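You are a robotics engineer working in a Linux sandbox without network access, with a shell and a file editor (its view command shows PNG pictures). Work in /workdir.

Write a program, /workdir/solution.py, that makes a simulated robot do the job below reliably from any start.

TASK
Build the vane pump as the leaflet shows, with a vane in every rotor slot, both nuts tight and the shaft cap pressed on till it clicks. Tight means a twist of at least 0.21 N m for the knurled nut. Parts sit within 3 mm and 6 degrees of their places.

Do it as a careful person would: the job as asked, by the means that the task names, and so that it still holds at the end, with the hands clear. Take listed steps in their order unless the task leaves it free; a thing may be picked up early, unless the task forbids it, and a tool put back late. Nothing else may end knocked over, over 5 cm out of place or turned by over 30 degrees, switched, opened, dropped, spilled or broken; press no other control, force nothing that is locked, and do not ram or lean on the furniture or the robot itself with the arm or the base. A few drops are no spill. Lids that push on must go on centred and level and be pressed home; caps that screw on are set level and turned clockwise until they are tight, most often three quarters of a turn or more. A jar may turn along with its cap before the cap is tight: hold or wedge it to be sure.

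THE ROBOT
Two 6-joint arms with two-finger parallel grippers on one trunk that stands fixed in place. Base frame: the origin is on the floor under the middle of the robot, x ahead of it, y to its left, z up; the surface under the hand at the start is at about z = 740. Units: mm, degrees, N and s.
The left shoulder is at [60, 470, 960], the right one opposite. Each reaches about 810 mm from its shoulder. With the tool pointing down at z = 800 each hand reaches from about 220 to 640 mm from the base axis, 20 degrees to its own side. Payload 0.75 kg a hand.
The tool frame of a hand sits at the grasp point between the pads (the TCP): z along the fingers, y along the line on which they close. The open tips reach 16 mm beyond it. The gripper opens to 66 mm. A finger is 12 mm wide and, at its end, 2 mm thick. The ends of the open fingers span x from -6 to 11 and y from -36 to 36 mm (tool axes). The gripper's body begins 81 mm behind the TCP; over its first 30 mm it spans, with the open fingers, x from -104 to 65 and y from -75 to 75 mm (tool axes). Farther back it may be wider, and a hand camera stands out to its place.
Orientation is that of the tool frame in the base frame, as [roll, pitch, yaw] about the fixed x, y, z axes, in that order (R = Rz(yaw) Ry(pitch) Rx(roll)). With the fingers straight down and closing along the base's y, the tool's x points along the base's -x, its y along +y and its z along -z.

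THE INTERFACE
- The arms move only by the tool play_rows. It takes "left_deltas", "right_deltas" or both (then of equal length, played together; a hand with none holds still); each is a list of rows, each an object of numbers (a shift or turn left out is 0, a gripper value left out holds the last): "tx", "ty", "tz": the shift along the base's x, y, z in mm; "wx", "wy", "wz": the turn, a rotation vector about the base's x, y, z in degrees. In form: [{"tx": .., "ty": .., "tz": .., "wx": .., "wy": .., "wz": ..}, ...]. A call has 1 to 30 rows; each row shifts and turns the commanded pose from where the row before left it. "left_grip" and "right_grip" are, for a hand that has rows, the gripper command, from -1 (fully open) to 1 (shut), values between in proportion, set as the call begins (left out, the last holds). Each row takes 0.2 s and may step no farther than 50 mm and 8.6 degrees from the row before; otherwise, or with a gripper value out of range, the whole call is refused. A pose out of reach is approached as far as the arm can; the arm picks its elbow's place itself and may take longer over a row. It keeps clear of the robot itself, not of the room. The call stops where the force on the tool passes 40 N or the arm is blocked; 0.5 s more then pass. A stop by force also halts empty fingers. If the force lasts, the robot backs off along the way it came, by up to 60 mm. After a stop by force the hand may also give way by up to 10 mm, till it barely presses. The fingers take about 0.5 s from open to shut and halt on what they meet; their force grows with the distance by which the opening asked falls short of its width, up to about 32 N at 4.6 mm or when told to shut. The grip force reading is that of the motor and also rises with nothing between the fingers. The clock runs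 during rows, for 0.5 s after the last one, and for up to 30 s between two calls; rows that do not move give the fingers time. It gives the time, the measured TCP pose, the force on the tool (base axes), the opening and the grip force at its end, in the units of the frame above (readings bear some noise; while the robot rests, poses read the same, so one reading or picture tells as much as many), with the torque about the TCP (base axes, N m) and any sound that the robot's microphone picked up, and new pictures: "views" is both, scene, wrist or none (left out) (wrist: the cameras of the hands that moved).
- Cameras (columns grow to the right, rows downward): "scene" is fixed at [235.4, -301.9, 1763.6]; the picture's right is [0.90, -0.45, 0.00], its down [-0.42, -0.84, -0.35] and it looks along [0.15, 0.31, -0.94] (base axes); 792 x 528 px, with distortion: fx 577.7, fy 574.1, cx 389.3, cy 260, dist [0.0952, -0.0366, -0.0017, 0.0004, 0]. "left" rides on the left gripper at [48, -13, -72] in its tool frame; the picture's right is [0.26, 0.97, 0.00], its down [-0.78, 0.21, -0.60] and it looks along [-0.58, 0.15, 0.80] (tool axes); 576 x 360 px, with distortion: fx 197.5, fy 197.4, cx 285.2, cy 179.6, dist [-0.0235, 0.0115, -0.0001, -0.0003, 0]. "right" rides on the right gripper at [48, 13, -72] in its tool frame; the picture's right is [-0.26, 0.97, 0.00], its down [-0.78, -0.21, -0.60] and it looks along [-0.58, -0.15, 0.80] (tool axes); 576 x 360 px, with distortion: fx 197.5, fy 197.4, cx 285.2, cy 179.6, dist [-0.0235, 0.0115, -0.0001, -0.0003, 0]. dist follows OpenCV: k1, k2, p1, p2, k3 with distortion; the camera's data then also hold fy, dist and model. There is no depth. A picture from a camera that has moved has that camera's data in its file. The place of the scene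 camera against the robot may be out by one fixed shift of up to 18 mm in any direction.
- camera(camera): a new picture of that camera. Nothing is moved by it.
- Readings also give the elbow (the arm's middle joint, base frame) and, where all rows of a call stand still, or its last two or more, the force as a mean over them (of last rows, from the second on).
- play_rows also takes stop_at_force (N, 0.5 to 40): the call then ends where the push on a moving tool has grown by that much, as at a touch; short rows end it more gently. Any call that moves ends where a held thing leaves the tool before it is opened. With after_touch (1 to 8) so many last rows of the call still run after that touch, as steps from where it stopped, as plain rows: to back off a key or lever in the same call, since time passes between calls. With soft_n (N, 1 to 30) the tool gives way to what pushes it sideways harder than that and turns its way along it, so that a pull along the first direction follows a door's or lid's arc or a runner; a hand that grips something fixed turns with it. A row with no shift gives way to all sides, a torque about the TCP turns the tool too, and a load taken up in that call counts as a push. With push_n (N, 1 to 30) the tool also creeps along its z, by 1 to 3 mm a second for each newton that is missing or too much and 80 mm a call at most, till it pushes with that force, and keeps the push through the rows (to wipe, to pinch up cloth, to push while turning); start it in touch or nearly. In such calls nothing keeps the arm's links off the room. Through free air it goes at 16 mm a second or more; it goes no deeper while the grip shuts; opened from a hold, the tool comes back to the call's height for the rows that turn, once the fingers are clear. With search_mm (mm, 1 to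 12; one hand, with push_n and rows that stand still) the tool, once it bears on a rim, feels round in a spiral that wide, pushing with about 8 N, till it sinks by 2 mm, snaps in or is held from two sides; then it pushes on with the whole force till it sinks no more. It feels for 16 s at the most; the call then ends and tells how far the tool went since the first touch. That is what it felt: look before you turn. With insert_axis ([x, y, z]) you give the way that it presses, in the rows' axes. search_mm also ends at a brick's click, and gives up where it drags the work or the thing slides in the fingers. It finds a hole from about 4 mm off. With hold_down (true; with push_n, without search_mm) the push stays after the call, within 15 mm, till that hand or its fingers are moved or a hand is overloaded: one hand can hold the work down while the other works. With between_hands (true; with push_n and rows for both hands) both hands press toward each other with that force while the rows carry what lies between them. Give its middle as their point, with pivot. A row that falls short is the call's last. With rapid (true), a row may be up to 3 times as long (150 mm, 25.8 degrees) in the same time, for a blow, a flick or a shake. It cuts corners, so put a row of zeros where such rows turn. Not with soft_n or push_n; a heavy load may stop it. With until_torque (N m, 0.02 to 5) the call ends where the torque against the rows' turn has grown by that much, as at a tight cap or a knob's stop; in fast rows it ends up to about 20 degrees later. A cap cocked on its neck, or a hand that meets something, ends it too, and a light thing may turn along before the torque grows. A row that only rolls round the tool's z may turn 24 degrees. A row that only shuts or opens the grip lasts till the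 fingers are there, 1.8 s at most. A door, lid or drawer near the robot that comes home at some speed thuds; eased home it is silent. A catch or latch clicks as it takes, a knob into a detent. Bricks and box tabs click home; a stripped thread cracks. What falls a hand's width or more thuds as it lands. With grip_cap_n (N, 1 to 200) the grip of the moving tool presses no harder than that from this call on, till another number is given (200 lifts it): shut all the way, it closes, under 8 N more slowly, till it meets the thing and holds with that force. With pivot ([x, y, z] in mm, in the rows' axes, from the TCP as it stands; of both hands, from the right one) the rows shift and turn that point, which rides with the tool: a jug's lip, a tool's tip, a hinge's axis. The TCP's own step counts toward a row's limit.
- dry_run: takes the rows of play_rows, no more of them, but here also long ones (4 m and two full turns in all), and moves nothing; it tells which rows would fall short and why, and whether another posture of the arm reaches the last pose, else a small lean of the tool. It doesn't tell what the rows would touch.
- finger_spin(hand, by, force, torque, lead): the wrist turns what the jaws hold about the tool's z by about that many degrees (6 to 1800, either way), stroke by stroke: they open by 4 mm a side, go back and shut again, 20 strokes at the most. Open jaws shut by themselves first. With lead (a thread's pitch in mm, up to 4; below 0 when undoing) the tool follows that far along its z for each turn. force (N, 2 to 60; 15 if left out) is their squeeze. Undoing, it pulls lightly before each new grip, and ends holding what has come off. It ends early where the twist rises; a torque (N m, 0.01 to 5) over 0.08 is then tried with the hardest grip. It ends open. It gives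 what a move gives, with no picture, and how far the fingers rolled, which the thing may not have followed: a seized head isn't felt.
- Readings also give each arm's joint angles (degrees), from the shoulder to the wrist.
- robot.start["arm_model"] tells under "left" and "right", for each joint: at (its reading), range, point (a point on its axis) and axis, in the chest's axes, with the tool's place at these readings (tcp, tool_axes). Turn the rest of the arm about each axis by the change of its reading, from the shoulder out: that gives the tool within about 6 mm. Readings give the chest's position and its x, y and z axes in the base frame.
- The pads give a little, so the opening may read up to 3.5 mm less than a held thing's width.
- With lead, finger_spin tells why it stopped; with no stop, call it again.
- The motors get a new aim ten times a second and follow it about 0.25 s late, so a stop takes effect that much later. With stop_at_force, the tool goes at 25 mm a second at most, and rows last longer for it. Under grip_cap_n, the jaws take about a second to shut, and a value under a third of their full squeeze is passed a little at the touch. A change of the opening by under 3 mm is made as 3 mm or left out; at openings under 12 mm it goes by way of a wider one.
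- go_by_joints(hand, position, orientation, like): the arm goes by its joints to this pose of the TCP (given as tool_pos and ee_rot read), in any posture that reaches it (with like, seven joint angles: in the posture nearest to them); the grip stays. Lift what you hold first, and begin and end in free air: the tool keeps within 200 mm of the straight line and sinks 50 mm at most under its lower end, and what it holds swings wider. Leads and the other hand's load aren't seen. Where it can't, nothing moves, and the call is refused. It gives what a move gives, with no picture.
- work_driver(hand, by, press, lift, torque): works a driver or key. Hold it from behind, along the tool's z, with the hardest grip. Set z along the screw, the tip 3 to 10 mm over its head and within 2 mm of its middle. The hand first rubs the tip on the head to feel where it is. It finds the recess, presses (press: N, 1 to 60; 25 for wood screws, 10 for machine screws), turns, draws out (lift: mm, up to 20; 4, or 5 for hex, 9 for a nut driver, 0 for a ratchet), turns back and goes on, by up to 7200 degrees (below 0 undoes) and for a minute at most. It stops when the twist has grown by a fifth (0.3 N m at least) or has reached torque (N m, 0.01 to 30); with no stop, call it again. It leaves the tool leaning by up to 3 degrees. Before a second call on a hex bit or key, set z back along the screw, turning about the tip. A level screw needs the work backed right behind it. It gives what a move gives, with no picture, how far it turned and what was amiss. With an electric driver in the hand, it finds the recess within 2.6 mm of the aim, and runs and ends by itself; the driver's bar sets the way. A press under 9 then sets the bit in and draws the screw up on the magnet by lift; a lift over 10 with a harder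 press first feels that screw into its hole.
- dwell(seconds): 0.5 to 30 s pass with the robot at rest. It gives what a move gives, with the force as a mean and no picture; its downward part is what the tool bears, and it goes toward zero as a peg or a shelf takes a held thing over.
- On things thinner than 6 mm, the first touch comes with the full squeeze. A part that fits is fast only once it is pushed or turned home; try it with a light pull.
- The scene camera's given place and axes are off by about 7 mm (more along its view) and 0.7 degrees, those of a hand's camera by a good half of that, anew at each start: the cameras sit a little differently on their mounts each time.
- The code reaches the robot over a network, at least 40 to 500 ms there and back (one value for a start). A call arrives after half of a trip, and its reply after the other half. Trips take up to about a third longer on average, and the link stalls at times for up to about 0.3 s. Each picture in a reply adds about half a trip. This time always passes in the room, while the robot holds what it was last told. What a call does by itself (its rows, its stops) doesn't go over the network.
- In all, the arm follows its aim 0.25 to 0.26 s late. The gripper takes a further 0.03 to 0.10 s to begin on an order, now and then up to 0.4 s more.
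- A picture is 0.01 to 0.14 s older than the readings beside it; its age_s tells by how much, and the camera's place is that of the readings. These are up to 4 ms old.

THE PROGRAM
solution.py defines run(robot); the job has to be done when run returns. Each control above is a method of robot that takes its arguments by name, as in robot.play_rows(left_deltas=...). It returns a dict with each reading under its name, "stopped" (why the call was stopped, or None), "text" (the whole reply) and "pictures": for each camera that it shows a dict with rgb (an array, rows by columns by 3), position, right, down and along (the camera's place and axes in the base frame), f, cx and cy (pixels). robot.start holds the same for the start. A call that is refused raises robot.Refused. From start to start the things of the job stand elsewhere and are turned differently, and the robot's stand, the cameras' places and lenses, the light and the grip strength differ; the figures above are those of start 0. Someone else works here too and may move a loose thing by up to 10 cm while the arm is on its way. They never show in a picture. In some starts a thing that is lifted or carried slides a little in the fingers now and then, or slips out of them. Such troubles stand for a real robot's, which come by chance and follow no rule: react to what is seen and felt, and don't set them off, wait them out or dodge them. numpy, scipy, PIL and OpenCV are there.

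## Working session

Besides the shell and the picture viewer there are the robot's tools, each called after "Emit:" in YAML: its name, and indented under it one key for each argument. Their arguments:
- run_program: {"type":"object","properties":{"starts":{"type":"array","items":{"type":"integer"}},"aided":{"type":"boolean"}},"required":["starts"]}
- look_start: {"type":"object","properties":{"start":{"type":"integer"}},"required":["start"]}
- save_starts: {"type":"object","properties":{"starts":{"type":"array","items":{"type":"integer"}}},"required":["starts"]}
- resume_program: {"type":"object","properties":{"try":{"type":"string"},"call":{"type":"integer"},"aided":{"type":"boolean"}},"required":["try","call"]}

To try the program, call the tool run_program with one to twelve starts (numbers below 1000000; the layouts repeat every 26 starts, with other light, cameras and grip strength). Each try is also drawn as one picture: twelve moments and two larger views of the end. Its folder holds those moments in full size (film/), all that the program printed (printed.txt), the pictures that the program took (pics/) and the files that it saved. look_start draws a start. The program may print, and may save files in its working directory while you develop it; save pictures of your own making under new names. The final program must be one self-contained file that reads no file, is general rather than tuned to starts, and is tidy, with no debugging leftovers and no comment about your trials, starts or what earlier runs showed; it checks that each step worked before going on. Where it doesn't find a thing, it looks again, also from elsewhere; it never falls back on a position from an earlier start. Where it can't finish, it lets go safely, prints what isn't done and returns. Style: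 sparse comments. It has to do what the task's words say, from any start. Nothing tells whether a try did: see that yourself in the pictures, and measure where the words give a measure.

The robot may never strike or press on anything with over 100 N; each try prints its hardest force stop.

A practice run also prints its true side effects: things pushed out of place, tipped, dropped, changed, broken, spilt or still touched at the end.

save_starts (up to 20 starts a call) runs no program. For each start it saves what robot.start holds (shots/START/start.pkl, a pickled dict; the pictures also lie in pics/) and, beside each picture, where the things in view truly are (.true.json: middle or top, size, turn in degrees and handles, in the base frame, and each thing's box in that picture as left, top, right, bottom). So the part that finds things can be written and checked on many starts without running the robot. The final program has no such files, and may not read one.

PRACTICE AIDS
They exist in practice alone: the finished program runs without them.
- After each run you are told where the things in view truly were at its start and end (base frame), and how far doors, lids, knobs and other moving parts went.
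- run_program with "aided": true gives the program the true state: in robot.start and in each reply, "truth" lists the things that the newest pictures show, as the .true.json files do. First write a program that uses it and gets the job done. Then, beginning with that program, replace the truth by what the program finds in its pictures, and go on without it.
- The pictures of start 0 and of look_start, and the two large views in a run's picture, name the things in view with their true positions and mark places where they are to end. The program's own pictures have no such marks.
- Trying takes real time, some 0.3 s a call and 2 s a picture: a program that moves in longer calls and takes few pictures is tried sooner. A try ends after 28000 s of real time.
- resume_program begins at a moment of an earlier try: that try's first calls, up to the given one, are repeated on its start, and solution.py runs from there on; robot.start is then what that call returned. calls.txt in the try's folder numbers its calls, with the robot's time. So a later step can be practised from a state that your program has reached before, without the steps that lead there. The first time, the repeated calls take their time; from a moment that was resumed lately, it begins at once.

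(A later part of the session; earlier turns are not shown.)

```bash
cd /workdir; cat src/j_hands.py
```

```text
# ---------------------------------------------------------------- picking and fitting

Plan = collections.namedtuple('Plan', 'cost arm hold grip seat', defaults=(np.inf, None, None, None, None))
EASY = 1.3
HOVER = 28.0
PROBES = (0, 2, -2, 3.5, -3.5, 0, 1, -1)


@dataclasses.dataclass(eq=False)
class Seat:
    """Where a thing belongs, on a parent or on the table.

    entries are the heights above it at which the thing meets something; it is let go at the height end.
    It comes down from the side that drift points to. ways are its choices of price, lean and end."""
    parent: Thing
    M: np.ndarray
    entries: tuple = (0,)
    end: float = 0.0
    drift: tuple = (0, 0, 0)
    lean: tuple = (0, 0, 0)
    ways: tuple = ()

    def pose(self, height=0.0):
        shift = UP * height + np.multiply(self.drift, max(height - self.entries[0] - 4, 0))
        return (self.parent.pose() if self.parent else np.eye(4)) @ moved(self.M, np.r_[shift, self.lean])

    def turned(self, M):
        return dataclasses.replace(self, M=self.M @ M)

    def choices(self):
        return [(price, dataclasses.replace(self, lean=lean, end=end)) for price, lean, end in self.ways] or [(0, self)]

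    def offset(self, thing):
        """How a thing lies against the seat: shift and turn in the axes of a level seat."""
        M = inv(self.parent.pose()) @ thing.pose() if self.parent else thing.pose()
        return local_delta(self.M, moved(M, -np.r_[0, 0, 0, self.lean]))

    def holds(self, thing, height=2.8):
        """Whether a thing is in line with the seat and at most a height above it."""
        off = self.offset(thing)
        return thing.known and norm(off[:2]) < 3.5 and -4 < off[2] < height


def approach_way(pose):
    """The direction nearest to straight up that keeps a thing midway between the fingers."""
    way = UP - pose[:3, 1] * pose[2, 1]
    return way / norm(way)


def pairing(pick, place, hold):
    """Cost of each grip at the pick, with the best like side for it at the place."""
    barred = np.where((TILTS < hold.tilts[0]) | (TILTS > hold.tilts[1]), np.inf, 0)
    return pick + place.min(-3, keepdims=True) + np.maximum(10 - TILTS, 0) / 60 + barred + hold.price


class Fitter(Cell):
    def __init__(self, robot):
        super().__init__(robot)
        self.seats, self.begun, self.shunned = {}, {}, collections.Counter()

    def pick_costs(self, arm, thing, pose, hold, more=Body()):
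        """Costs by skew, like side, azimuth and tilt; more is something else that is in the way."""
        grips, room = grip_poses(thing.kind, hold), self.room(thing) + more
        return np.array([price + pose_costs(arm.name, pose @ skew @ grips, 45 * UP, thing.kind.weight, room,
                                            hold.wide, hold.width)
                         for price, skew in skews(thing.kind, hold)])

    def place_costs(self, arm, kind, seat, hold, room):
        """Costs by the seat's choice, like side, azimuth and tilt."""
        return np.array([price + pose_costs(arm.name, way.pose(way.end) @ grip_poses(kind, hold),
                                            (way.pose(way.entries[0] + HOVER) - way.pose(way.end))[:3, 3], kind.weight,
                                            room, hold.width - 1, hold.loose) for price, way in seat.choices()])

    def places(self, thing, seat):
        """The costs of putting a thing on a seat, by arm and hold."""
        room = self.room(thing)
        return {(arm, hold): self.place_costs(arm, thing.kind, seat, hold, room) + self.shunned[thing, arm, hold]
                for arm in self.arms.values() for hold in thing.kind.holds
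                if (not hold.spare if seat.parent else hold.suits(thing.pose()))}

    def plan(self, thing, seat, places=None, pose=None, former=Plan()):
        """How a thing is best taken from pose to its seat, which is turned to suit the grip."""
        kind, best, pose = thing.kind, Plan(), thing.pose() if pose is None else pose
        for (arm, hold), place in (places or self.places(thing, seat)).items():
            if place.min() + hold.price >= best.cost + 0.3 or not hold.suits(pose):
                continue
            cost = pairing(self.pick_costs(arm, thing, pose, hold), place.min(0), hold)
            grips = grip_poses(kind, hold)
            askew = np.array([skew @ grips for _, skew in skews(kind, hold)])
            if former.arm is arm:
                cost -= 0.3 * (np.abs(askew - former.grip).max((-2, -1)) < 1e-6)
            i = np.unravel_index(cost.argmin(), cost.shape)
            if cost[i] < best.cost:
                way, side = np.unravel_index(place[..., i[2], i[3]].argmin(), place.shape[:2])
                turned = seat.choices()[way][1].turned(grips[side, i[2], i[3]] @ inv(grips[i[1:]]))
                best = Plan(cost[i], arm, hold, askew[i], turned)
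        return best

    def free_spots(self, thing, rest, period):
        """Poses for a thing in a rest on free parts of the table, and how cramped each is."""
        points = np.array(grid(range(280, 601, 40), range(-400, 401, 40), [TABLE]), float)
        reach = xf(rest, thing.kind.shape.skin)[:, 0].max()
        gaps = np.min([s.distance(points + UP * 8) for s in self.room(thing).solids], 0) - reach
        yaws = range(0, period or 1, 20)
        return (np.array([flat(*p, yaw) @ rest for p in points[gaps > 22] for yaw in yaws]),
                np.repeat(crowding(gaps[gaps > 22], 22, 110), len(yaws)))

    def layover(self, thing, rest, seat, places):
        """The cost of changing the grip at a free spot of the table, and that spot."""
        kind = thing.kind
        spots, cramped = self.free_spots(thing, rest, kind.period if tilt_of(rest) < 45 else 360)
        legs = np.full((2, len(spots)), np.inf)
        for arm, hold in itertools.product(self.arms.values(), kind.holds):
            first, second, clear = hold.suits(thing.pose()), (arm, hold) in places and hold.suits(rest), above_ground(kind, hold, rest)
            if clear.any() and (first or second):
                there = np.full((len(spots), *clear.shape), np.inf, np.float32)
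                there[:, clear] = pose_costs(arm.name, spots[:, None] @ grip_poses(kind, hold)[clear], 45 * UP, kind.weight)
                if first:
                    pick = self.pick_costs(arm, thing, thing.pose(), hold).min(0)
                    legs[0] = np.minimum(legs[0], pairing(pick, there, hold).min((1, 2, 3)))
                if second:
                    legs[1] = np.minimum(legs[1], pairing(there, places[arm, hold].min(0), hold).min((1, 2, 3)))
        hoped, best = legs.sum(0), (np.inf, None)
        for i in np.argsort(hoped + 0.7 * cramped + norm(spots[:, :3, 3] - thing.middle(), axis=1) / 2000)[:90:3]:
            if hoped[i] < best[0] - 0.25:
                spot = Seat(None, spots[i])
                cost = self.plan(thing, spot).cost + self.plan(thing, seat, places, spots[i]).cost
                best = min(best, (cost, spot), key=lambda b: b[0])
        return best

    def over(self, thing, grip, height):
        pose = thing.pose() @ grip
        return shifted(pose, approach_way(pose) * height)

    def confirm(self, arm, thing):
        self.look([arm], thing)
        if thing.score < 0.38:
            thing.unsettle(1.5, 0, 0, 2)
            arm.hand.loosen()
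            thing.size = 0.0
            if not self.world.observe(self.views[arm], arm.hand.camera, [thing], 0.48):
                raise Trouble(f'the {thing.kind.name} is not where it was')

    def reach_round(self, arm, thing, grip, clear):
        """Lowers the open fingers round a thing, starting over whenever one of them lands on it."""
        for _ in range(3):
            self.confirm(arm, thing)
            arm.line(self.over(thing, grip, clear - 3), 3)
            arm.trim(self.over(thing, grip, clear - 3), across=1.2, height=3)
            arm.line(self.over(thing, grip, 1.5), 5, free=False)
            self.look([arm], thing)
            arm.trim(self.over(thing, grip, 0.5), across=1.3, tries=2, free=False)
            if (arm.pose() - self.over(thing, grip, 0))[2, 3] < 3.5:
                return True
            arm.line(self.over(thing, grip, clear + 3), 4, free=False)
            thing.unsettle(1.5, 0, 0, 1.5)
        return False

    def grasp(self, thing, seat, places=None):
        """Takes hold of a thing for its seat: the arm, and the seat turned to suit the grip."""
        kind, plan, root, places = thing.kind, Plan(), thing.root(), places or self.places(thing, seat)
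        for _ in range(4):
            former, plan = plan, self.plan(thing, seat, places, former=plan)
            _, arm, hold, grip, turned = plan
            if not arm:
                raise Trouble(f'no hand can take the {kind.name} to its place')
            clear = kind.depth(hold) + 6
            back = self.over(thing, grip, clear + 10) @ flat(8, 0, -35)
            if former.arm is arm and norm(delta(arm.pose(), back)) < 25:
                break
            self.travel(arm, back)
            if root is not self.base:
                root.unsettle(2.1, *np.multiply(LEANS.get(root.kind, (0, 0)), 0.7), 1)
            self.confirm(arm, thing)
            if not self.identify(arm, thing):
                raise Trouble(f'the {kind.name} is not the plate that lies there')
        self.make_room(arm, [self.over(thing, grip, h) for h in (0, 40)])
        arm.line(self.over(thing, grip, clear), 10, wait=1, **arm.fingers(hold.wide))
        arrived = self.reach_round(arm, thing, grip, clear)
        if arrived and hold.height < 1:
            arm.line(self.over(thing, grip, -2), 2, free=False)
        if arrived:
            arm.grip(0, 4)
        if not arrived or not arm.spans(hold.width):
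            arm.grip(hold.wide)
            self.shunned.update({(thing, arm, h): 0.5 for h in (kind.holds if not arrived else [hold])})
            raise Trouble(f'the fingers missed the {kind.name}')
        arm.take_up(thing, hold)
        self.look([arm])
        return arm, turned

    def pick(self, thing, seat, places=None):
        arm, seat = self.grasp(thing, seat, places)
        self.begun.pop(thing, None)
        arm.line(raised(arm.pose(), 40), 8)
        self.see_load([arm])
        return arm, seat

    def see_load(self, eyes, *focus, jolt=1.0):
        """Looks, and checks that the first of the hands still has its load."""
        arm = eyes[0]
        if not arm.spans(arm.hold.width):
            raise Trouble(f'the {arm.load.kind.name} has slipped from the fingers')
        self.look(eyes, *focus, jolt=jolt)

    def lay_handy(self, thing, seat, places, anyway=False):
        """Moves a thing to a free spot of the table if one grip will not take it to its seat."""
        kind, slender = thing.kind, thing.kind in SLENDER
        if not thing.known or (self.plan(thing, seat, places).cost > EASY and thing.root() is thing
                               and not self.borne_out(thing)):
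            self.locate(thing)
        for relaid in range(2):
            cost = np.inf if anyway else self.plan(thing, seat, places).cost
            detour, spot = (np.inf, None) if slender or cost <= EASY else self.layover(thing, UPRIGHT, seat, places)
            log('direct %.1f detour %.1f' % (cost, detour))
            if relaid or tilt_of(thing.pose()) < 45 or min(cost, detour) < 7:
                break
            upright = {(arm, hold): np.where(above_ground(kind, hold, UPRIGHT), 0, np.inf)[None]
                       for arm in self.arms.values() for hold in kind.holds}
            price, side = self.layover(thing, kind.rests[1], seat, places if slender else upright)
            log('relay %.1f' % price)
            if not side or price > min(cost, detour) + 3:
                break
            self.set_down(*self.pick(thing, side))
        if detour + (1.0 if kind is VANE else 0.6) < cost:
            self.set_down(*self.pick(thing, spot))

    def fetch(self, thing, seat):
        places = self.places(thing, seat)
        self.lay_handy(thing, seat, places)
        return self.pick(thing, seat, places)

    def watch(self, worker, target, poses):
        """Brings the other hand's camera to where it sees target from another side than the worker's does."""
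        arm = self.other(worker)
        views = np.r_[arm.pose()[None], viewpoints(arm.name, target, (135, 175, 230), (12, 25, 40, 55))]
        eyes = views[:, :3, 3] + views[:, :3, :3] @ CAMERA[arm.name][:3, 3]
        rays = (eyes - target) / norm(eyes - target, axis=1)[:, None]
        own = xf(poses[0], CAMERA[worker.name][:3, 3]) - target
        q = inverse(arm.name, views)
        cost = (strain(q) + 1.5 * (rays[:, :2] @ own[:2] / norm(own[:2])) ** 2 + norm(eyes - target, axis=1) / 150
                + 0.8 * (rays[:, 2] - 0.45) ** 2 + np.nan_to_num(np.abs(q - arm.hand.joints())).max(1) / 500)
        C = xf(inv(arm.hand.camera.pose()), target)
        cost[0] += -0.25 if abs(C[0]) < 0.7 * C[2] and -0.6 * C[2] < C[1] < 0.15 * C[2] else np.inf
        busy = sum((arm_body(worker, pose) for pose in poses), self.room())
        screens = hand_body(worker.hand.opening, None, poses[0], 1.5).solids + self.room().solids
        fingers, lens = hand_body(arm.hand.opening, grow=3).solids[:4], CAMERA[arm.name][:3, 3]
        r = min(worker.load.kind.high[0], 20) if worker.load else 10
        marks = target + np.array(grid((-r, r), (-r, r), (3, 10, 18)))
        order = np.argsort(cost)[:min((cost < np.inf).sum(), 260)]
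        if len(order):
            cost[order] += 2 * crowding(hand_body(arm.hand.opening).clearance(views[order], busy), 8, 25)
            cost[order] += [3 * (hidden(screens, eyes[i], marks) | hidden(fingers, lens, xf(inv(views[i]), marks))).mean()
                            for i in order]
        for i in sorted(order, key=lambda i: cost[i])[:4]:
            if cost[i] < np.inf and (i == 0 or self.go(arm, views[i])):
                return [worker, arm]
        self.make_room(worker, poses)
        return [worker]

    def above(self, arm, seat, height):
        """Tool pose that has the load at a height above its seat."""
        return seat.pose(height) @ inv(arm.load.M)

    def aim_at(self, seat, height, eyes):
        arm = eyes[0]
        for _ in range(3):
            off = seat.offset(arm.load)
            if norm(off[:2]) < 0.7 and norm(off[3:]) < 0.43 * arm.load.kind.slant and abs(off[2] - height) < 2:
                break
            arm.trim(self.above(arm, seat, height), arm.load.M[:3, 3], 0.7, 2, 2)
            self.see_load(eyes, seat.parent)

    def line_up(self, arm, seat, later=()):
        """Brings the load to above where it enters, and returns its hand and the one that watches."""
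        entry = seat.entries[0]
        self.travel(arm, self.above(arm, seat, entry + HOVER))
        self.see_load([arm], seat.parent)
        poses = [self.above(arm, seat, h) for h in (entry + 3, seat.end, entry + 40)]
        eyes = self.watch(arm, seat.pose(entry)[:3, 3], poses + list(later))
        self.begun[arm.load] = seat
        self.see_load(eyes, seat.parent)
        for height, step in ((11, 8), (4, 3)):
            arm.line(self.above(arm, seat, entry + height), step)
            self.see_load(eyes, seat.parent)
        self.aim_at(seat, entry + 3, eyes)
        return eyes

    def probes(self, thing, seat):
        """The seat, shifted to and fro along the line on which the thing's place over it is least sure."""
        M, A = self.world.relative(seat.parent, thing)
        J = M[:2, :3] @ A[:3]
        spreads, ways = np.linalg.eigh(J @ self.world.P @ J.T)
        way = np.r_[ways[:, 1], 0] * np.clip(2 * np.sqrt(spreads[1]), 0.6, 1)
        log('   probes %.2f' % np.sqrt(spreads[1]), S(way))
        return (dataclasses.replace(seat, M=shifted(seat.M, way * shift)) for shift in PROBES)

    def lower(self, seat, eyes):
        """Works the load down to where it is let go, backing off wherever it catches."""
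        arm, stalls, tries, slack, probes = eyes[0], 0, 0, 0.0, None
        thing = arm.load
        off = seat.offset(thing)
        while off[2] > seat.end + 1:
            height = off[2]
            ahead = max([e for e in seat.entries if e < height + 4], default=-np.inf)
            step = 4.5 if height < ahead + 4 else min(max(height - ahead - 2, 4.5), 14)
            arm.sway(*(self.above(arm, seat, h - slack) for h in (height, max(height - step, seat.end - 2))), thing.M[:3, 3],
                     0.8 + 0.5 * stalls, 0.6 * stalls * bool(thing.kind.period), step / 6.5)
            if seat.parent is self.rotor:
                self.rotor.doubt((0.05, 0.05, 0, 0, 0, 1))
            self.see_load(eyes, seat.parent, jolt=3)
            off = seat.offset(thing)
            log('   off', S(off))
            stalls, slack = (stalls + 1, min(slack + 2.5, 7.5)) if height - off[2] < 1.2 else (0, slack / 2)
            perched = norm(off[:2]) > 1.2 and any(abs(off[2] - e) < 2 for e in seat.entries)
            askew = norm(off[3:5]) > thing.kind.slant
            if off[2] < seat.end + (2.8 if stalls else 1) and not perched and (seat.end > 0 or not askew):
                break
            if stalls > (0 if perched else 2) or askew:
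                stalls, tries, slack = 0, tries + 1, slack / 3
                if tries > len(PROBES):
                    raise Trouble(f'the {thing.kind.name} does not go in')
                if thing.kind in SMALL and off[2] > seat.entries[0] - 2.5 and not perched:
                    probes = probes or self.probes(thing, seat)
                    seat = next(probes)
                back = min(off[2] + 5 + 4 * askew * (tries - 1), max(off[2], seat.entries[0]) + 5)
                arm.line(self.above(arm, seat, back), 3, free=False)
                self.see_load(eyes, seat.parent, jolt=3)
                self.aim_at(seat, back - 1, eyes)
                off = seat.offset(thing)

    def release(self, arm, opening):
        arm.drop()
        arm.relax()
        arm.grip(opening)

    def flush(self, vane, eyes):
        """Whether a steep view has a vane's colour in its slot and none round about; None without such a view."""
        points = xf(vane.pose(), grid((-3, 0, 3), [0], [22.4]) + grid((-3, 1, 5), (-5.5, 5.5), [22.4]) + grid((-9, 11.5), [0], [22.4]))
        for arm in eyes:
            view, camera = self.views[arm], arm.hand.camera
            C, ray = xf(inv(camera.pose()), points), camera.pose()[:3, 3] - points[1]
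            shown = view.shows(C) & ~hidden(self.world.solids_but(camera, VANE, RING, ROTOR), np.zeros(3), C)
            if ray[2] > 0.5 * norm(ray) and norm(ray) < 200 and shown[:3].sum() > 1 and shown[3:].sum() > 4:
                brown = view.sample(view.likeness('brown'), C) > 0.8
                log('   flush', arm.name, shown * 1, brown * 1)
                return brown[:3][shown[:3]].mean() > 0.6 and (brown & shown)[3:].sum() < 2
        return None

    def on_seat(self, thing, seat, eyes):
        """Whether the latest pictures, or more of them, have a thing on its seat."""
        if seat.parent is not self.rotor:
            return thing.score > 0.35 and seat.holds(thing) and norm(seat.offset(thing)[3:5]) < 2.5
        for arms in itertools.chain([eyes], ([arm] for arm in self.looks_round(seat.pose(22)[:3, 3], 125, self.base))):
            thing.M = seat.M
            if self.flush(thing, arms):
                return True
        return False

    def let_go(self, seat, eyes):
        """Leaves the load on its seat, and checks that it is there."""
        arm = eyes[0]
        thing, hold, seat = arm.load, arm.hold, dataclasses.replace(seat, lean=(0, 0, 0))
        left = inv(seat.parent.pose()) @ thing.pose()
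        self.release(arm, hold.loose)
        thing.put(seat.parent, seat.M, (0.3, 0.3, 1.5, 0.7, 0.7, 1.5 * thing.oriented()))
        try:
            arm.line(raised(arm.pose(), thing.kind.depth(hold) + 25), 8)
            self.look(eyes, thing)
            log('   seated', S(seat.offset(thing)), '%.2f' % thing.score, true_of(thing.kind.name, thing.middle()))
            if not self.on_seat(thing, seat, eyes):
                raise Trouble(f'the {thing.kind.name} is not on its seat')
        except Trouble:
            thing.put(seat.parent, left, IN_PLACE)
            raise
        self.fix(thing, seat)

    def fix(self, thing, seat):
        self.begun.pop(thing, None)
        thing.put(seat.parent, seat.M @ flat(yaw=seat.offset(thing)[5]), (0.2, 0.2, 0.2, 0.2, 0.2, 0.7 * thing.oriented()))

    def put_in(self, arm, seat):
        eyes = self.line_up(arm, seat)
        self.lower(seat, eyes)
        self.let_go(seat, eyes)

    def set_down(self, arm, spot):
        thing, hold = arm.load, arm.hold
        self.make_room(arm, [self.above(arm, spot, 0)])
        self.travel(arm, self.above(arm, spot, 35))
        self.see_load([arm])
        for height in (8, 3, -2, -4):
            arm.line(self.above(arm, spot, height), 4, free=height > 5)
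            if height < 0 and (thing.middle() - xf(spot.pose(height + 3), thing.kind.middle))[2] > 0:
                break
        thing.put(None, thing.kind.level(thing.pose(), TABLE), np.zeros(6))
        thing.unsettle(3, *FIRM, 3)
        thing.fell = True
        self.release(arm, hold.wide)
        arm.line(raised(arm.pose(), thing.kind.depth(hold) + 35), 8)
        self.confirm(arm, thing)

    def threaded(self, thing):
        """Whether a thing has entered its seat so far that it stays there when it is let go."""
        return thing in self.begun and self.begun[thing].holds(thing, self.begun[thing].entries[0] - 4)

    def fit(self, thing, seat):
        """Takes a thing to its seat; a plate that has stuck on its way down is worked on from there."""
        if thing.root() is self.base and thing not in self.begun and norm((thing.pose() - seat.pose())[:3, 3]) < 3:
            return
        if seat.entries[0] < 32 or not self.threaded(thing):
            return self.put_in(*self.fetch(thing, seat))
        seat = self.begun[thing]
        arm, _ = self.grasp(thing, seat)
        eyes = self.watch(arm, thing.middle(), [arm.pose(), self.above(arm, seat, seat.end), raised(arm.pose(), 40)])
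        self.lower(seat, eyes)
        self.let_go(seat, eyes)

    def holes(self, thing):
        """The free places in the tray and in the pump body that take a thing."""
        holes = [Seat(self.tray, M, (26 - M[2, 3],), 3) for kind, M in TRAY_PLACES if kind is thing.kind]
        holes += [seat for part, seat in self.seats.items() if part is thing or part.kind is thing.kind is PIN]
        return [hole for hole in holes if not any(hole.holds(t) for t in self.world.known() if t is not thing)]

    def put_away(self, arm):
        """Leaves the load wherever that is easiest: a slender one in a hole, others on the table."""
        thing, hold, room, slender = arm.load, arm.hold, self.room(), arm.load.kind in SLENDER
        self.shunned[thing, arm, hold] += 0.7
        self.begun.pop(thing, None)
        spots, cramped = self.free_spots(thing, hold.rest, 360)
        spots[:, 2, 3] -= min(hand_body(hold.wide).clearance(spots[:1] @ inv(thing.M), Body())[0], 0)
        easy = np.argsort(pose_costs(arm.name, spots @ inv(thing.M), 45 * UP, arm.weight) + cramped)[:200]
        costs = cramped[easy] + pose_costs(arm.name, spots[easy] @ inv(thing.M), 45 * UP, arm.weight, room, hold.width, hold.wide)
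        choices = [(costs[i] + 5 * slender, Seat(None, spots[easy[i]])) for i in np.argsort(costs)[:12:4]]
        for hole in self.holes(thing) * slender:
            seats = [hole.turned(flat(yaw=yaw)) for yaw in range(0, 360, thing.kind.period or 10)]
            poses = np.array([self.above(arm, seat, seat.end) for seat in seats])
            costs = pose_costs(arm.name, poses, 60 * UP, arm.weight, room, hold.width, hold.loose)
            choices.append((costs.min() + 2 * (hole.parent is self.base), seats[costs.argmin()]))
        for cost, seat in sorted(choices, key=lambda c: c[0]):
            if cost < np.inf and self.go(arm, self.above(arm, seat, seat.entries[0] + 35)):
                return (self.put_in if seat.parent else self.set_down)(arm, seat)
        self.go_home(self.other(arm))
        raise Trouble(f'there is nowhere to leave the {thing.kind.name}')

    def free_hand(self, arm):
        """Takes a hand out of the work and leaves what it still holds in a safe place."""
        thing = arm.load
        if thing and not arm.spans(arm.hold.width):
            thing.put(None, thing.pose(), np.zeros(6))
            thing.known, thing.fell = False, True
            arm.drop()
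        elif thing and self.threaded(thing):
            parent = self.begun[thing].parent
            thing.put(parent, inv(parent.pose()) @ thing.pose(), IN_PLACE)
            self.release(arm, arm.hold.loose)
        if not arm.load and arm.asked < arm.hand.opening:
            self.release(arm, arm.hand.opening + 8)
        foot = min(thing.pose()[2, 3], arm.pose()[2, 3] - 20) if arm.load else arm.pose()[2, 3] - 16
        rise = min(BODY_TOP + 85 - foot, 85)
        if rise > 0 and norm((arm.pose() - self.base.pose())[:2, 3]) < 70 and arm.straight(raised(arm.pose(), rise)) is not None:
            arm.line(raised(arm.pose(), rise), 5, free=False)
        if arm.load:
            self.put_away(arm)
        elif arm.hand.opening < 10:
            arm.grip(30)

    def found_in(self, thing, seat):
        """Looks whether a thing that was last over a seat has come down on it, or has stuck on its way there."""
        seat, last = dataclasses.replace(seat, lean=(0, 0, 0), drift=(0, 0, 0)), thing.pose()
        off, sigma = seat.offset(thing), np.array([1, 1, 1.5, 3, 3, 2 * bool(thing.kind.period)])
        heights = np.arange(0, np.clip(off[2], 0, seat.entries[0] + 3) + 2, 4)
        near = norm(off[:2]) < (12 if thing.kind in (PIN, VANE) else 45)
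        guesses = [(seat.parent, raised(seat.M, height), sigma * (1 if height else 0.4)) for height in heights]
        scores, thing.known = np.zeros((0, len(heights))), False
        for arm in self.looks_round(seat.pose(thing.kind.height)[:3, 3], 130, seat.parent) if near else ():
            scores = np.vstack([scores, 0 * heights])
            for k, guess in enumerate(guesses):
                thing.put(*guess)
                scores[-1, k] = (self.world.match(self.views[arm], arm.hand.camera, [thing]) or (None, 0.4))[1]
            log('   in', S(scores[-1], 2))
            thing.put(*guesses[0])
            if seat.parent is self.rotor and self.flush(thing, [arm]):
                self.fix(thing, seat)
                return True
            thing.known = False
        scores = scores.min(0, initial=min(len(scores), 1)) + 0.03 * (heights == 0)
        if scores.max() > 0.45:
            thing.put(*guesses[scores.argmax()])
            self.look([arm], thing)
            if seat.holds(thing) and self.on_seat(thing, seat, [arm]):
                self.fix(thing, seat)
                return True
            if seat.parent is not self.rotor or not seat.holds(thing):
                return True
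        thing.put(None, last, np.zeros(6))
        thing.known, thing.fell = False, True
        return False

    def recover(self, thing):
        """Frees the hands after trouble with a thing, and finds out where it is."""
        for arm in self.arms.values():
            self.free_hand(arm)
        if thing in self.begun:
            if self.found_in(thing, self.begun[thing]):
                return
            del self.begun[thing]
        elif thing.known and thing.root() is self.base and (thing.kind is not NUT or self.borne_out(thing)):
            return
        if thing.known or not any(self.found_in(thing, hole) for hole in self.holes(thing)):
            self.locate(thing)
        if not thing.parent and thing in self.seats and self.seats[thing].holds(thing):
            self.fix(thing, self.seats[thing])
```

```bash
cd /workdir; cat src/k_build.py src/h_plan.py
```

```text
# ---------------------------------------------------------------- the pump, step by step

SWEEP = np.arange(0, 360, 10)
STROKES = range(-150, -20, 20)
NUT_SEAT, CAP_SEAT, PITCH, SLIP = 51.0, 62.0, 1.25, 840


class Builder(Fitter):
    def __init__(self, robot):
        super().__init__(robot)
        self.slots, self.slipped, self.rolled = None, collections.Counter(), collections.Counter()
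        self.seats = {thing: Seat(self.base, flat(*at), entries, end) for thing, at, entries, end in (
            (self.pins[0], (*DOWELS[0], -12), (12,), 3),
            (self.pins[1], (*DOWELS[1], -12), (12,), 3),
            (self.bronze, (0, 0, 0), (61, 44), 0),
            (self.shaft, (0, 0, -22), (30, 17, 13), 4),
            (self.rotor, (0, 0, 8), (64, 22), 0),
            (self.ring, (0, 0, 8), (53, 36, 22), 0),
            (self.steel, (0, 0, 30), (42, 31, 14), 0),
            (self.cover, (0, 0, 38), (34, 23, 6), 0),
            (self.nuts[0], (*STUDS[0], STUD_TOP - 2), (2,), -1),
            (self.nuts[1], (*STUDS[1], STUD_TOP - 2), (2,), -1),
            (self.cap, (0, 0, CAP_SEAT), (10,), 4))}

    def clear_away(self, thing):
        """Moves a loose part that would be out of reach behind the built-up pump."""
        stack = Body([(Shape().block(48, 29, 15, 0, 70), self.base.pose())])
        if thing.known and min(self.pick_costs(arm, thing, thing.pose(), hold, stack).min() + hold.price
                               for arm in self.arms.values() for hold in thing.kind.holds if hold.suits(UPRIGHT)) > 3:
            self.lay_handy(thing, self.seats[thing], self.places(thing, self.seats[thing]), True)

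    def fit_part(self, thing):
        self.fit(thing, self.seats[thing])

    def fit_pin(self, pin):
        """A pin that no hand can take to the far hole changes hands in the near one."""
        if pin is self.pins[0] and pin.parent is self.tray and self.plan(pin, self.seats[pin]).cost > EASY:
            self.fit(pin, self.seats[self.pins[1]])
        self.fit_part(pin)

    def stroke(self, thing, axis, grips, angles, arms=None):
        """The easiest turn of a thing by the first of angles that suits: cost, arm, first grip, angle.

        grips are tool poses on the axis, by azimuth and tilt."""
        width, best = thing.kind.holds[0].width, (np.inf, None, None, 0)
        for arm in arms or self.arms.values():
            cost = pose_costs(arm.name, axis @ grips, 35 * UP, 0, self.room(thing), width + 14, width) + grips[..., 2, 0].clip(0)
            roll = inverse(arm.name, axis @ grips)[..., [3, 5]]
            for k, angle in enumerate(angles):
                steps = [int(np.sign(angle)) * n for n in range(int(abs(angle) / 10 + 0.9) + 1)]
                total = np.max([np.roll(cost, -n, 0) for n in steps], 0) + 0.15 * k
                jumps = np.nan_to_num(np.abs(np.diff([np.roll(roll, -n, 0) for n in steps], axis=0))).max((0, -1), initial=0)
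                total += np.where(jumps < 45, (jumps / 45) ** 2, np.inf)
                i = np.unravel_index(total.argmin(), total.shape)
                best = min(best, (total[i], arm, grips[i], angle), key=lambda b: b[0])
        return best

    def wind(self, arm, axis, start, angle, free=False, step=8.0, **options):
        """Takes the tool from the pose start round a vertical axis."""
        n = int(abs(angle) / step) + 1
        path = inverse(arm.name, np.array([axis @ flat(yaw=angle * k / n) @ inv(axis) @ start for k in range(1, n + 1)]))
        if np.isnan(path).any():
            raise Trouble(f'the {arm.name} hand cannot make the turn')
        return arm.follow(path, free, **options)

    def take_hold(self, thing, axis, grip, angle, arm, width):
        """Brings the open fingers round a thing that is to be turned, and returns the hands that watch."""
        self.travel(arm, raised(axis.pose() @ grip, 26))
        eyes = self.watch(arm, xf(axis.pose() @ grip, PINCH), [axis.pose() @ flat(yaw=angle * k) @ grip for k in (0.5, 0, 1)])
        self.look([arm], self.base)
        arm.line(axis.pose() @ grip, 7, wait=2, **arm.fingers(width + 14))
        self.look([arm], self.base)
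        arm.trim(axis.pose() @ grip, across=1.3, height=2)
        return eyes

    def rotor_yaw(self):
        return wrap(yaw_of(self.rotor.M), 60)

    def turn_rotor(self, yaw):
        """Turns the rotor, by the top of its shaft, to a yaw within the play that both have."""
        axis, width, way = Seat(self.base, flat()), SHAFT.holds[0].width, np.sign(yaw - self.rotor_yaw())
        _, arm, grip, angle = self.stroke(self.shaft, axis.pose(), pinches(SWEEP, 60), [20 * way])
        if not arm:
            raise Trouble('no hand can turn the shaft')
        eyes = self.take_hold(self.shaft, axis, grip, angle, arm, width)
        arm.grip(0, 4)
        for _ in range(5 * arm.spans(width)):
            self.wind(arm, axis.pose(), arm.pose(), np.clip(yaw - self.rotor_yaw() + 2 * way, -7, 7))
            self.rotor.doubt((0.1, 0.1, 0, 0, 0, 4))
            self.look(eyes, self.base)
            log('   rotor %.1f' % self.rotor_yaw(), '%.2f' % self.rotor.score, true_of('slotted rotor', self.rotor.middle()))
            if (yaw - self.rotor_yaw()) * way < 1.5:
                self.wind(arm, axis.pose(), arm.pose(), -2.5 * way)
                break
        self.release(arm, width + 12)
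        arm.line(raised(arm.pose(), 30), 8)

    def slot(self, k, yaw=0.0):
        """The seat of a vane, which may enter leaning so that the fingers miss the shaft and the studs."""
        R = rz(60 * k + yaw)
        roomy = abs(wrap(yaw_of(self.rotor.M) + 60 * k, 180)) < 30
        ways = [(abs(side) / 15 + out / 35 + abs(spin) / 15 + 0.3 * (end > 13), R @ (side, out, spin), end)
                for side, out, spin in grid((0, 6, -6), (0, 7, 14, 21)[:3 + roomy], (0, 4, -4))
                for end in (13, 17.5) if end > 13 or not side and out < 8 * roomy + 1]
        return Seat(self.rotor, frame(R @ (16.6 if roomy else 16.1, 0, 0), R), (22,), 13, R @ (0.25, 0, 0), ways=ways)

    def share_slots(self):
        """Gives each vane the slot that it is most easily taken to."""
        costs = np.zeros((6, 6))
        for k in range(6):
            places = self.places(self.vanes[0], self.slot(k))
            costs[:, k] = [min(self.plan(vane, self.slot(k), places).cost, 4) for vane in self.vanes]
        log(costs.round(1))
        self.slots = dict(zip(self.vanes, linear_sum_assignment(costs)[1]))

    def handiest_yaw(self, vane):
        """The rotor's yaw at which the vane's slot is easiest to get at; None if the present one will do."""
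        @functools.cache
        def cost(yaw):
            seat = self.slot(self.slots[vane], 0 if yaw is None else yaw - self.rotor_yaw())
            return min(c.min() + hold.price for (_, hold), c in self.places(vane, seat).items()) + 0.6 * (yaw is not None)

        return min((None, 0, 7, -7), key=cost) if cost(None) > 2 else None

    def fit_vane(self, vane):
        if not self.slots:
            self.share_slots()
        yaw = self.handiest_yaw(vane)
        if yaw is not None:
            self.turn_rotor(yaw)
        self.fit(vane, self.slot(self.slots[vane]))

    def square_rotor(self, rotor):
        for _ in range(2):
            rotor.doubt((0.1, 0.1, 0, 0, 0, 2))
            self.look_at(rotor.middle(), 120, self.base)
            log('   rotor %.1f' % self.rotor_yaw(), true_of('slotted rotor', self.rotor.middle()))
            if abs(self.rotor_yaw()) < 3.5:
                return
            self.turn_rotor(0)

    def start_nut(self, nut):
        """Sets a nut on the tip of its stud and gives it the first turn."""
        arm, seat = self.fetch(nut, self.seats[nut])
        _, _, grip, angle = self.stroke(nut, seat.pose(), np.array([[flat(yaw=a) @ inv(nut.M)] for a in SWEEP]), STROKES, [arm])
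        if angle:
            seat = seat.turned(grip @ nut.M)
        eyes = self.line_up(arm, seat, [seat.pose() @ flat(yaw=angle * k) @ inv(nut.M) for k in (0.5, 1)])
        self.lower(seat, eyes)
        self.wind(arm, seat.pose(), self.above(arm, seat, 0), angle, push=2)
        self.let_go(seat, eyes)

    def tighten(self, nut):
        """Runs a nut down its stud, stroke by stroke, until it is so tight that the fingers keep slipping on it."""
        axis, hold, firm = Seat(self.base, flat(*nut.M[:2, 3])), NUT.holds[0], -60 / (1 + self.rolled[nut])
        _, arm, grip, widest = self.stroke(nut, axis.pose(NUT_SEAT), pinches(SWEEP, hold.height + 0.5),
                                           [firm] if self.rolled[nut] else STROKES)
        if not arm:
            raise Trouble('no hand can turn the nut')
        log('stroke', arm.name, widest)
        eyes = self.take_hold(nut, axis, raised(grip, nut.M[2, 3]), widest, arm, hold.width)
        easy, lead = [0.5] * 3, np.zeros(3)
        for k in range(int(3500 / -widest + SLIP / -firm) + 8):
            snug, pivot = self.slipped[nut] > 0 or nut.M[2, 3] < NUT_SEAT + 1, shifted(axis.pose(), lead)
            angle = max(widest, firm) if snug else widest
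            reply = self.wind(arm, pivot, raised(pivot, nut.M[2, 3]) @ grip, angle, push=2.0 * (nut.M[2, 3] > STUD_TOP - 3),
                              wait=3, **arm.fingers(0))
            if not arm.spans(hold.width):
                self.rolled[nut] += snug
                raise Trouble('the fingers have rolled off the nut')
            # On a tight nut the wrist bears more twist and trails its aim.
            short = delta(axis.pose() @ flat(yaw=angle) @ grip, arm.pose())[5]
            effort = short / 1.6 + reply[arm.name + '_moment'][2] / 0.2
            nut.M[2, 3] = max(nut.M[2, 3] + PITCH * angle / 360, NUT_SEAT)
            if nut.M[2, 3] > NUT_SEAT + 1.5:
                easy.append(effort)
            elif nut.M[2, 3] == NUT_SEAT or effort > np.median(easy) + 0.8:
                self.slipped[nut] -= angle
            log('   NUT', k, 'z %.1f' % nut.M[2, 3], 'o %.1f' % arm.hand.opening, 'short %.1f' % short, 'effort %.1f' % effort, self.slipped[nut], S(lead), S(reply[arm.name + '_force'], 0), true_of('knurled nut', nut.middle()))
            if self.slipped[nut] >= SLIP:
                break
            self.wind(arm, pivot, raised(pivot, nut.M[2, 3]) @ flat(yaw=angle) @ grip, -angle, wait=3,
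                      **arm.fingers(hold.width + 14))
            miss = xf(arm.pose(), PINCH) - xf(axis.pose(nut.M[2, 3]) @ grip, PINCH)
            lead = np.clip(lead - 0.5 * miss, -5, 5)
            if k % 4 == 1:
                self.gauge(nut, eyes)
        self.release(arm, hold.width + 14)
        arm.line(raised(arm.pose(), 40), 8)
        self.gauge(nut, eyes)
        if self.slipped[nut] < SLIP or nut.score < 0.35:
            raise Trouble('the nut is not tight')

    def gauge(self, nut, eyes):
        """Sees how far down its stud a nut is."""
        nut.doubt((0.1, 0.1, 0.9, 0.2, 0.2, 0))
        self.look(eyes, self.base)
        log('      seen %.1f' % nut.M[2, 3], '%.2f' % nut.score, true_of('knurled nut', nut.middle()))
        if nut.M[2, 3] > NUT_SEAT + 2:
            self.slipped[nut] = 0

    def fit_nut(self, nut):
        if nut.parent is not self.base or nut in self.begun:
            self.start_nut(nut)
        self.tighten(nut)

    def fit_cap(self, cap):
        """Sets the cap on the shaft and presses it down till it clicks."""
        if self.clicked and cap.parent is self.base and self.seats[cap].holds(cap):
            return
        arm, seat = self.fetch(cap, self.seats[cap])
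        eyes = self.line_up(arm, seat)
        self.clicked = False
        self.lower(seat, eyes)
        for push in (5, 9, 13, 17, 22, 27):
            if not self.clicked:
                self.see_load(eyes, self.base, jolt=3)
                log('   CAP', push, S(seat.offset(cap)))
                arm.line(self.above(arm, seat, 0), 2, free=False, push=push)
        self.let_go(seat, eyes)
        if not self.clicked:
            raise Trouble('the cap has not clicked')

    def steps(self):
        """The leaflet's steps: what each is called, what does it, and its part."""
        return ([(f'fitting dowel pin {k + 1}', self.fit_pin, pin) for k, pin in enumerate(self.pins)]
                + [(f'fitting the {t.kind.name}', self.fit_part, t) for t in (self.bronze, self.shaft, self.rotor, self.ring)]
                + [(f'fitting vane {k + 1}', self.fit_vane, vane) for k, vane in enumerate(self.vanes)]
                + [('squaring the rotor', self.square_rotor, self.rotor)]
                + [(f'fitting the {t.kind.name}', self.fit_part, t) for t in (self.steel, self.cover)]
                + [(f'tightening nut {k + 1}', self.fit_nut, nut) for k, nut in enumerate(self.nuts)]
                + [('pressing the cap on', self.fit_cap, self.cap)])

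    def do(self, name, step, thing):
        for attempt in range(6):
            try:
                if attempt:
                    self.recover(thing)
                return step(thing)
            except Lost:
                raise
            except (Trouble, self.robot.Refused) as trouble:
                print(f'{name}: {trouble}')
        raise Trouble(f'{name}: given up')

    def prepare(self):
        self.survey()
        for thing in (*self.nuts, self.cap, self.cover):
            self.do(f'moving the {thing.kind.name}', self.clear_away, thing)

    def withdraw(self):
        for arm in self.arms.values():
            try:
                self.free_hand(arm)
                self.go_home(arm)
            except (Trouble, self.robot.Refused) as trouble:
                print(trouble)


def run(robot):
    builder = Builder(robot)
    steps = builder.steps()
    try:
        builder.prepare()
        while steps:
            builder.do(*steps[0])
            steps.pop(0)
    except (Trouble, robot.Refused) as trouble:
        print(trouble)
    builder.withdraw()
    print('Not done: ' + ', '.join(name for name, _, _ in steps) if steps else 'The pump is built.')
# ---------------------------------------------------------------- clearance, ways and grips

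FAR = 30.0
TILTS = np.arange(-40, 66, 5)


class Body:
    """Solids and skin points of several shapes in one frame."""

    def __init__(self, placed=(), grow=0.0):
        self.solids = [s.at(M, grow) for shape, M in placed for s in shape.solids]
        self.skin = np.vstack([np.zeros((0, 3))] + [xf(M, shape.skin) for shape, M in placed])
        self.grow = np.full(len(self.skin), grow)

    def __add__(self, other):
        both = Body()
        both.solids, both.skin = self.solids + other.solids, np.vstack([self.skin, other.skin])
        both.grow = np.r_[self.grow, other.grow]
        return both

    def clearance(self, poses, room):
        """How near this body comes to the table or to room, at each pose; FAR at the most."""
        R, p = poses[:, :3, :3], poses[:, :3, 3]
        skin = self.skin @ R.transpose(0, 2, 1) + p[:, None]
        gap = np.minimum(skin[..., 2].min(1) - TABLE, FAR)
        low, high = skin.min((0, 1)) - FAR - 15, skin.max((0, 1)) + FAR + 15
        keep = ((room.skin > low) & (room.skin < high)).all(1)
        points, grow = room.skin[keep], room.grow[keep]
        for s in self.solids:
            i, j = np.nonzero(cdist(R @ s.centre + p, points) < s.radius + FAR)
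            np.minimum.at(gap, i, s.distance(np.einsum('nk,nkj->nj', points[j] - p[i], R[i])) - grow[j])
        flat_skin = skin.reshape(-1, 3)
        for s in room.solids:
            if norm(np.clip(s.centre, low, high) - s.centre) < s.radius:
                i = np.flatnonzero(cdist(flat_skin, s.centre[None])[:, 0] < s.radius + FAR)
                np.minimum.at(gap, i // len(self.skin), s.distance(flat_skin[i]))
        return gap


STAND = Body([(stand(), np.eye(4))])


def hand_body(opening, load=None, at=np.eye(4), grow=0.0):
    return Body([(hand_shape(round(opening)), at)] + ([(load.kind.shape, at @ load.M)] if load else []), grow)


def arm_body(arm, pose=None):
    """A hand with its load and forearm, and a margin, as something for the other hand to keep clear of."""
    pose = arm.pose() if pose is None else pose
    _, _, points = chain(arm.name, np.nan_to_num(inverse(arm.name, pose)))
    forearm = Shape().hull([p + c for p in points[2:4] for c in grid(*[(-36, 36)] * 3)])
    return hand_body(arm.hand.opening, arm.load, pose, 12) + Body([(forearm, np.eye(4))], 12)


def crowding(gap, least, ample):
    return np.where(gap < least, np.inf, np.maximum(1 - (gap - least) / (ample - least), 0) ** 2)


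def pinches(azimuths, height):
    """Tool poses, by azimuth and tilt, that pinch the z axis with the fingertips down to height."""
    poses = np.array([[tool((0, 0, 0), a, t) for t in TILTS] for a in azimuths])
    lowest = (poses[..., 2, :3] @ np.array([(8.1, 0, 16.3), (-1.8, 0, 16.3)]).T).min(-1)
    poses[..., :3, 3] = -poses[..., :3, :3] @ PINCH
    poses[..., 2, 3] = height - lowest
    return poses


@functools.lru_cache(None)
def grip_poses(kind, hold):
    """A hold as tool poses in the thing's frame, by like side, azimuth on that side and tilt."""
    centre = UP * (hold.height + 5)
    poses = frame(centre + (hold.x, 0, 0), rx(hold.roll)) @ frame(-centre) @ pinches(hold.azimuths, hold.height)
    return np.array([flat(yaw=side) @ inv(hold.rest) @ poses for side in range(0, 360, kind.period or 10)])


def above_ground(kind, hold, rest):
    """Which grips of a hold keep the hand off the table while the thing lies on it in a rest."""
    grips = flat(z=TABLE + 1.5) @ rest @ grip_poses(kind, hold)
    return (hand_body(hold.width).clearance(grips.reshape(-1, 4, 4), Body()) > 0.5).reshape(grips.shape[:-2])


def skews(kind, hold):
    """Small turns by which the open fingers may stand askew to a plate, which they then square up: price, turn."""
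    angles = grid((0, 5, -5), (0, 8, -8), [0]) if kind in PLATES and not hold.spare else [(0, 0, 0)]
    return [(abs(roll) / 10 + abs(yaw) / 20, frame(kind.middle, rz(yaw) @ rx(roll)) @ frame(-kind.middle))
            for roll, yaw, _ in angles]


def pose_costs(hand, poses, rise, weight=0.0, room=None, first=None, then=None):
    """How awkward it is to come down by rise to each tool pose, with the fingers at one opening and then at another."""
    shape, poses = poses.shape[:-2], poses.reshape(-1, 4, 4)
    above, near = (poses + frame(shift) - np.eye(4) for shift in (rise, 1.5 * UP))
    q, q_above = inverse(hand, poses), inverse(hand, above)
    cost = np.maximum(strain(q), strain(q_above)) + 0.4 * (poses[:, 2, 2] + 1)
    cost += 0.1 * (np.nan_to_num(q[:, 5]) / 90) ** 2 + np.where(np.abs(q - q_above).max(1) < 60, 0, np.inf)
    cost += np.interp(burden(hand, poses, weight), (900, 1050, 1150), (0, 0.9, 3.5))
    if room is not None:
        for opening, at, least, ample, price in ((first, near, -0.5, 4, 3), (then, near, -2.5, 3, 1), (first, above, 1, 10, 0.7)):
            i = np.flatnonzero(cost < np.inf)
            if len(i):
                cost[i] += price * crowding(hand_body(opening).clearance(at[i], room), least, ample)
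    return cost.reshape(shape)


def joint_path(corners, pace=1.0):
    path = []
    for a, b in zip(corners, corners[1:]):
        n = int(np.max(np.abs(b - a) / JOINT_PACE / pace)) + 1
        path += [a + (b - a) * (k + 1) / n for k in range(n)]
    return path


def safest(arm, ways, room):
    """The first of the ways, given by corners, that is clear and within the shoulder's strength; else nearly so, or None."""
    body, best = hand_body(max(arm.hand.opening, arm.asked), arm.load), (-5.0, None)
    for corners in ways:
        path = np.array([corners[0]] + joint_path(corners, 0.4))
        poses = np.array([forward(arm.name, q) for q in path])
        went, gap = np.r_[0, np.cumsum(norm(np.diff(poses[:, :3, 3], axis=0), axis=1))], body.clearance(poses, room)
        need = np.minimum(np.minimum(gap[0] + 0.2 * went, gap[-1] + 0.2 * (went[-1] - went)) - 1, 20)
        hoist = -np.diff(path[:, 1]).clip(None, 0) @ (burden(arm.name, poses[1:], arm.weight) > STALL)
        spare = min(((gap - need) / (1 + need.clip(0) / 15)).min(), 1 - 3 * hoist)
        if spare > 0:
            return corners
        best = max(best, (spare, corners), key=lambda c: c[0])
    return best[1]


def find_way(arm, goal, room):
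    """Corners, in joint angles, of a clear way to goal; None if there is none."""
    a, b = arm.hand.joints(), inverse(arm.name, goal)
    if np.isnan(b).any():
        return None

    def lifted(q, height, back=0):
        pose = forward(arm.name, q)
        inward = (shoulder(arm.name) - pose[:3, 3]) * (1, 1, 0)
        for more in (0, 15, 40):
            up = inverse(arm.name, shifted(pose, UP * height + inward / norm(inward) * (back + more)))
            if strain(up) < np.inf and np.abs(up - q).max() < 70:
                return up
        return q - (0, height / 10, 0, 0, 0, 0)

    home = inverse(arm.name, home_pose(arm.name))
    ways, lifts = [[a, b]], [(25, 0), (55, 0), (40, 50), (90, 0), (90, 60), (140, 20), (60, 120), (160, 100)]
    for lift in lifts:
        up_a, up_b = lifted(a, *lift), lifted(b, *lift)
        ways += [[a, up_a, b], [a, up_b, b], [a, up_a, up_b, b]]
    for height in (30, 70, 130):
        ways += [[a, lifted(a, height), home, lifted(b, height), b]]
    if max(arm.burden(a), arm.burden(b)) > HEAVY:
        ways += [[a, lifted(a, *lift), lifted(b, height, 130), b] for lift in lifts + [(0, 60), (110, 160)] for height in (20, 60)]
    return safest(arm, sorted(ways, key=lambda w: len(arm.paced(joint_path(w)))), room)


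def tuck(arm, room):
    """Corners of a way that eases the shoulder without it: the elbow lifts the load, and the wrist swings it inward."""
    q, ways = arm.hand.joints(), []
    for height, aside, yaw in grid((0, 35, 65, 90), (0, 8, -8, 16, -16, 24, -24), (50, -50, 90, -90, 130, -130, 165, -165)):
        up, aside = by_elbow(arm.name, raised(arm.pose(), height), q[1]), np.r_[aside, np.zeros(5)]
        pose = forward(arm.name, up + aside)
        wrist = frame(xf(pose, (0, 0, -WRIST)))
        poses = np.array([wrist @ flat(yaw=yaw * k / 4) @ inv(wrist) @ pose for k in range(5)])
        swing = np.vstack([inverse(arm.name, poses), by_elbow(arm.name, raised(poses[-1], -height), q[1])])
        for first, rest in itertools.product([up, q + aside / 2, q + aside][:1 + 2 * aside.any()], (swing[:-1], swing)):
            way = np.vstack([q, first, rest])
            if ((strain(way[1:]) < np.inf).all() and np.abs(np.diff(way, axis=0)).max() < 70
                    and arm.burden(way[-1]) < arm.burden(q) - 20):
                ways.append(list(way))
    return safest(arm, sorted(ways, key=lambda w: max(arm.burden(w[-1]), HEAVY - 30) + len(joint_path(w))), room)


def home_pose(hand):
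    return tool((300, 400 * SIDES[hand], 1000), -15 * SIDES[hand], -5)


def parks(hand):
    side = SIDES[hand]
    return [tool((230, 640 * side, 1020), 42 * side, -10), home_pose(hand), tool((250, 170 * side, 1060), -55 * side, -5)]


def shadow(hand, pose, eye, points):
    """Which points an arm at a tool pose hides from eye."""
    joints = np.vstack([chain(hand, inverse(hand, pose))[2][1:4], pose[:3, 3]])
    links = np.vstack(np.linspace(joints[:-1], joints[1:], 8)) - eye
    along = links @ ((points - eye) / norm(points - eye, axis=1)[:, None]).T
    return ((along > 0) & ((links ** 2).sum(1)[:, None] - along ** 2 < 80 ** 2)).any(0)


def viewpoints(hand, target, distances, elevations, aims=(6, 14, 22)):
    """Tool poses from which the hand's camera has target clear of its fingers."""
    poses = []
    for azimuth, elevation, aim, distance in itertools.product(range(0, 360, 15), elevations, aims, distances):
        pose = tool((0, 0, 0), azimuth, 90 - elevation - aim)
        eye = target - rz(azimuth) @ ry(elevation) @ (distance, 0, 0)
        poses.append(shifted(pose, eye - xf(pose, CAMERA[hand][:3, 3])))
    return np.array(poses)
```

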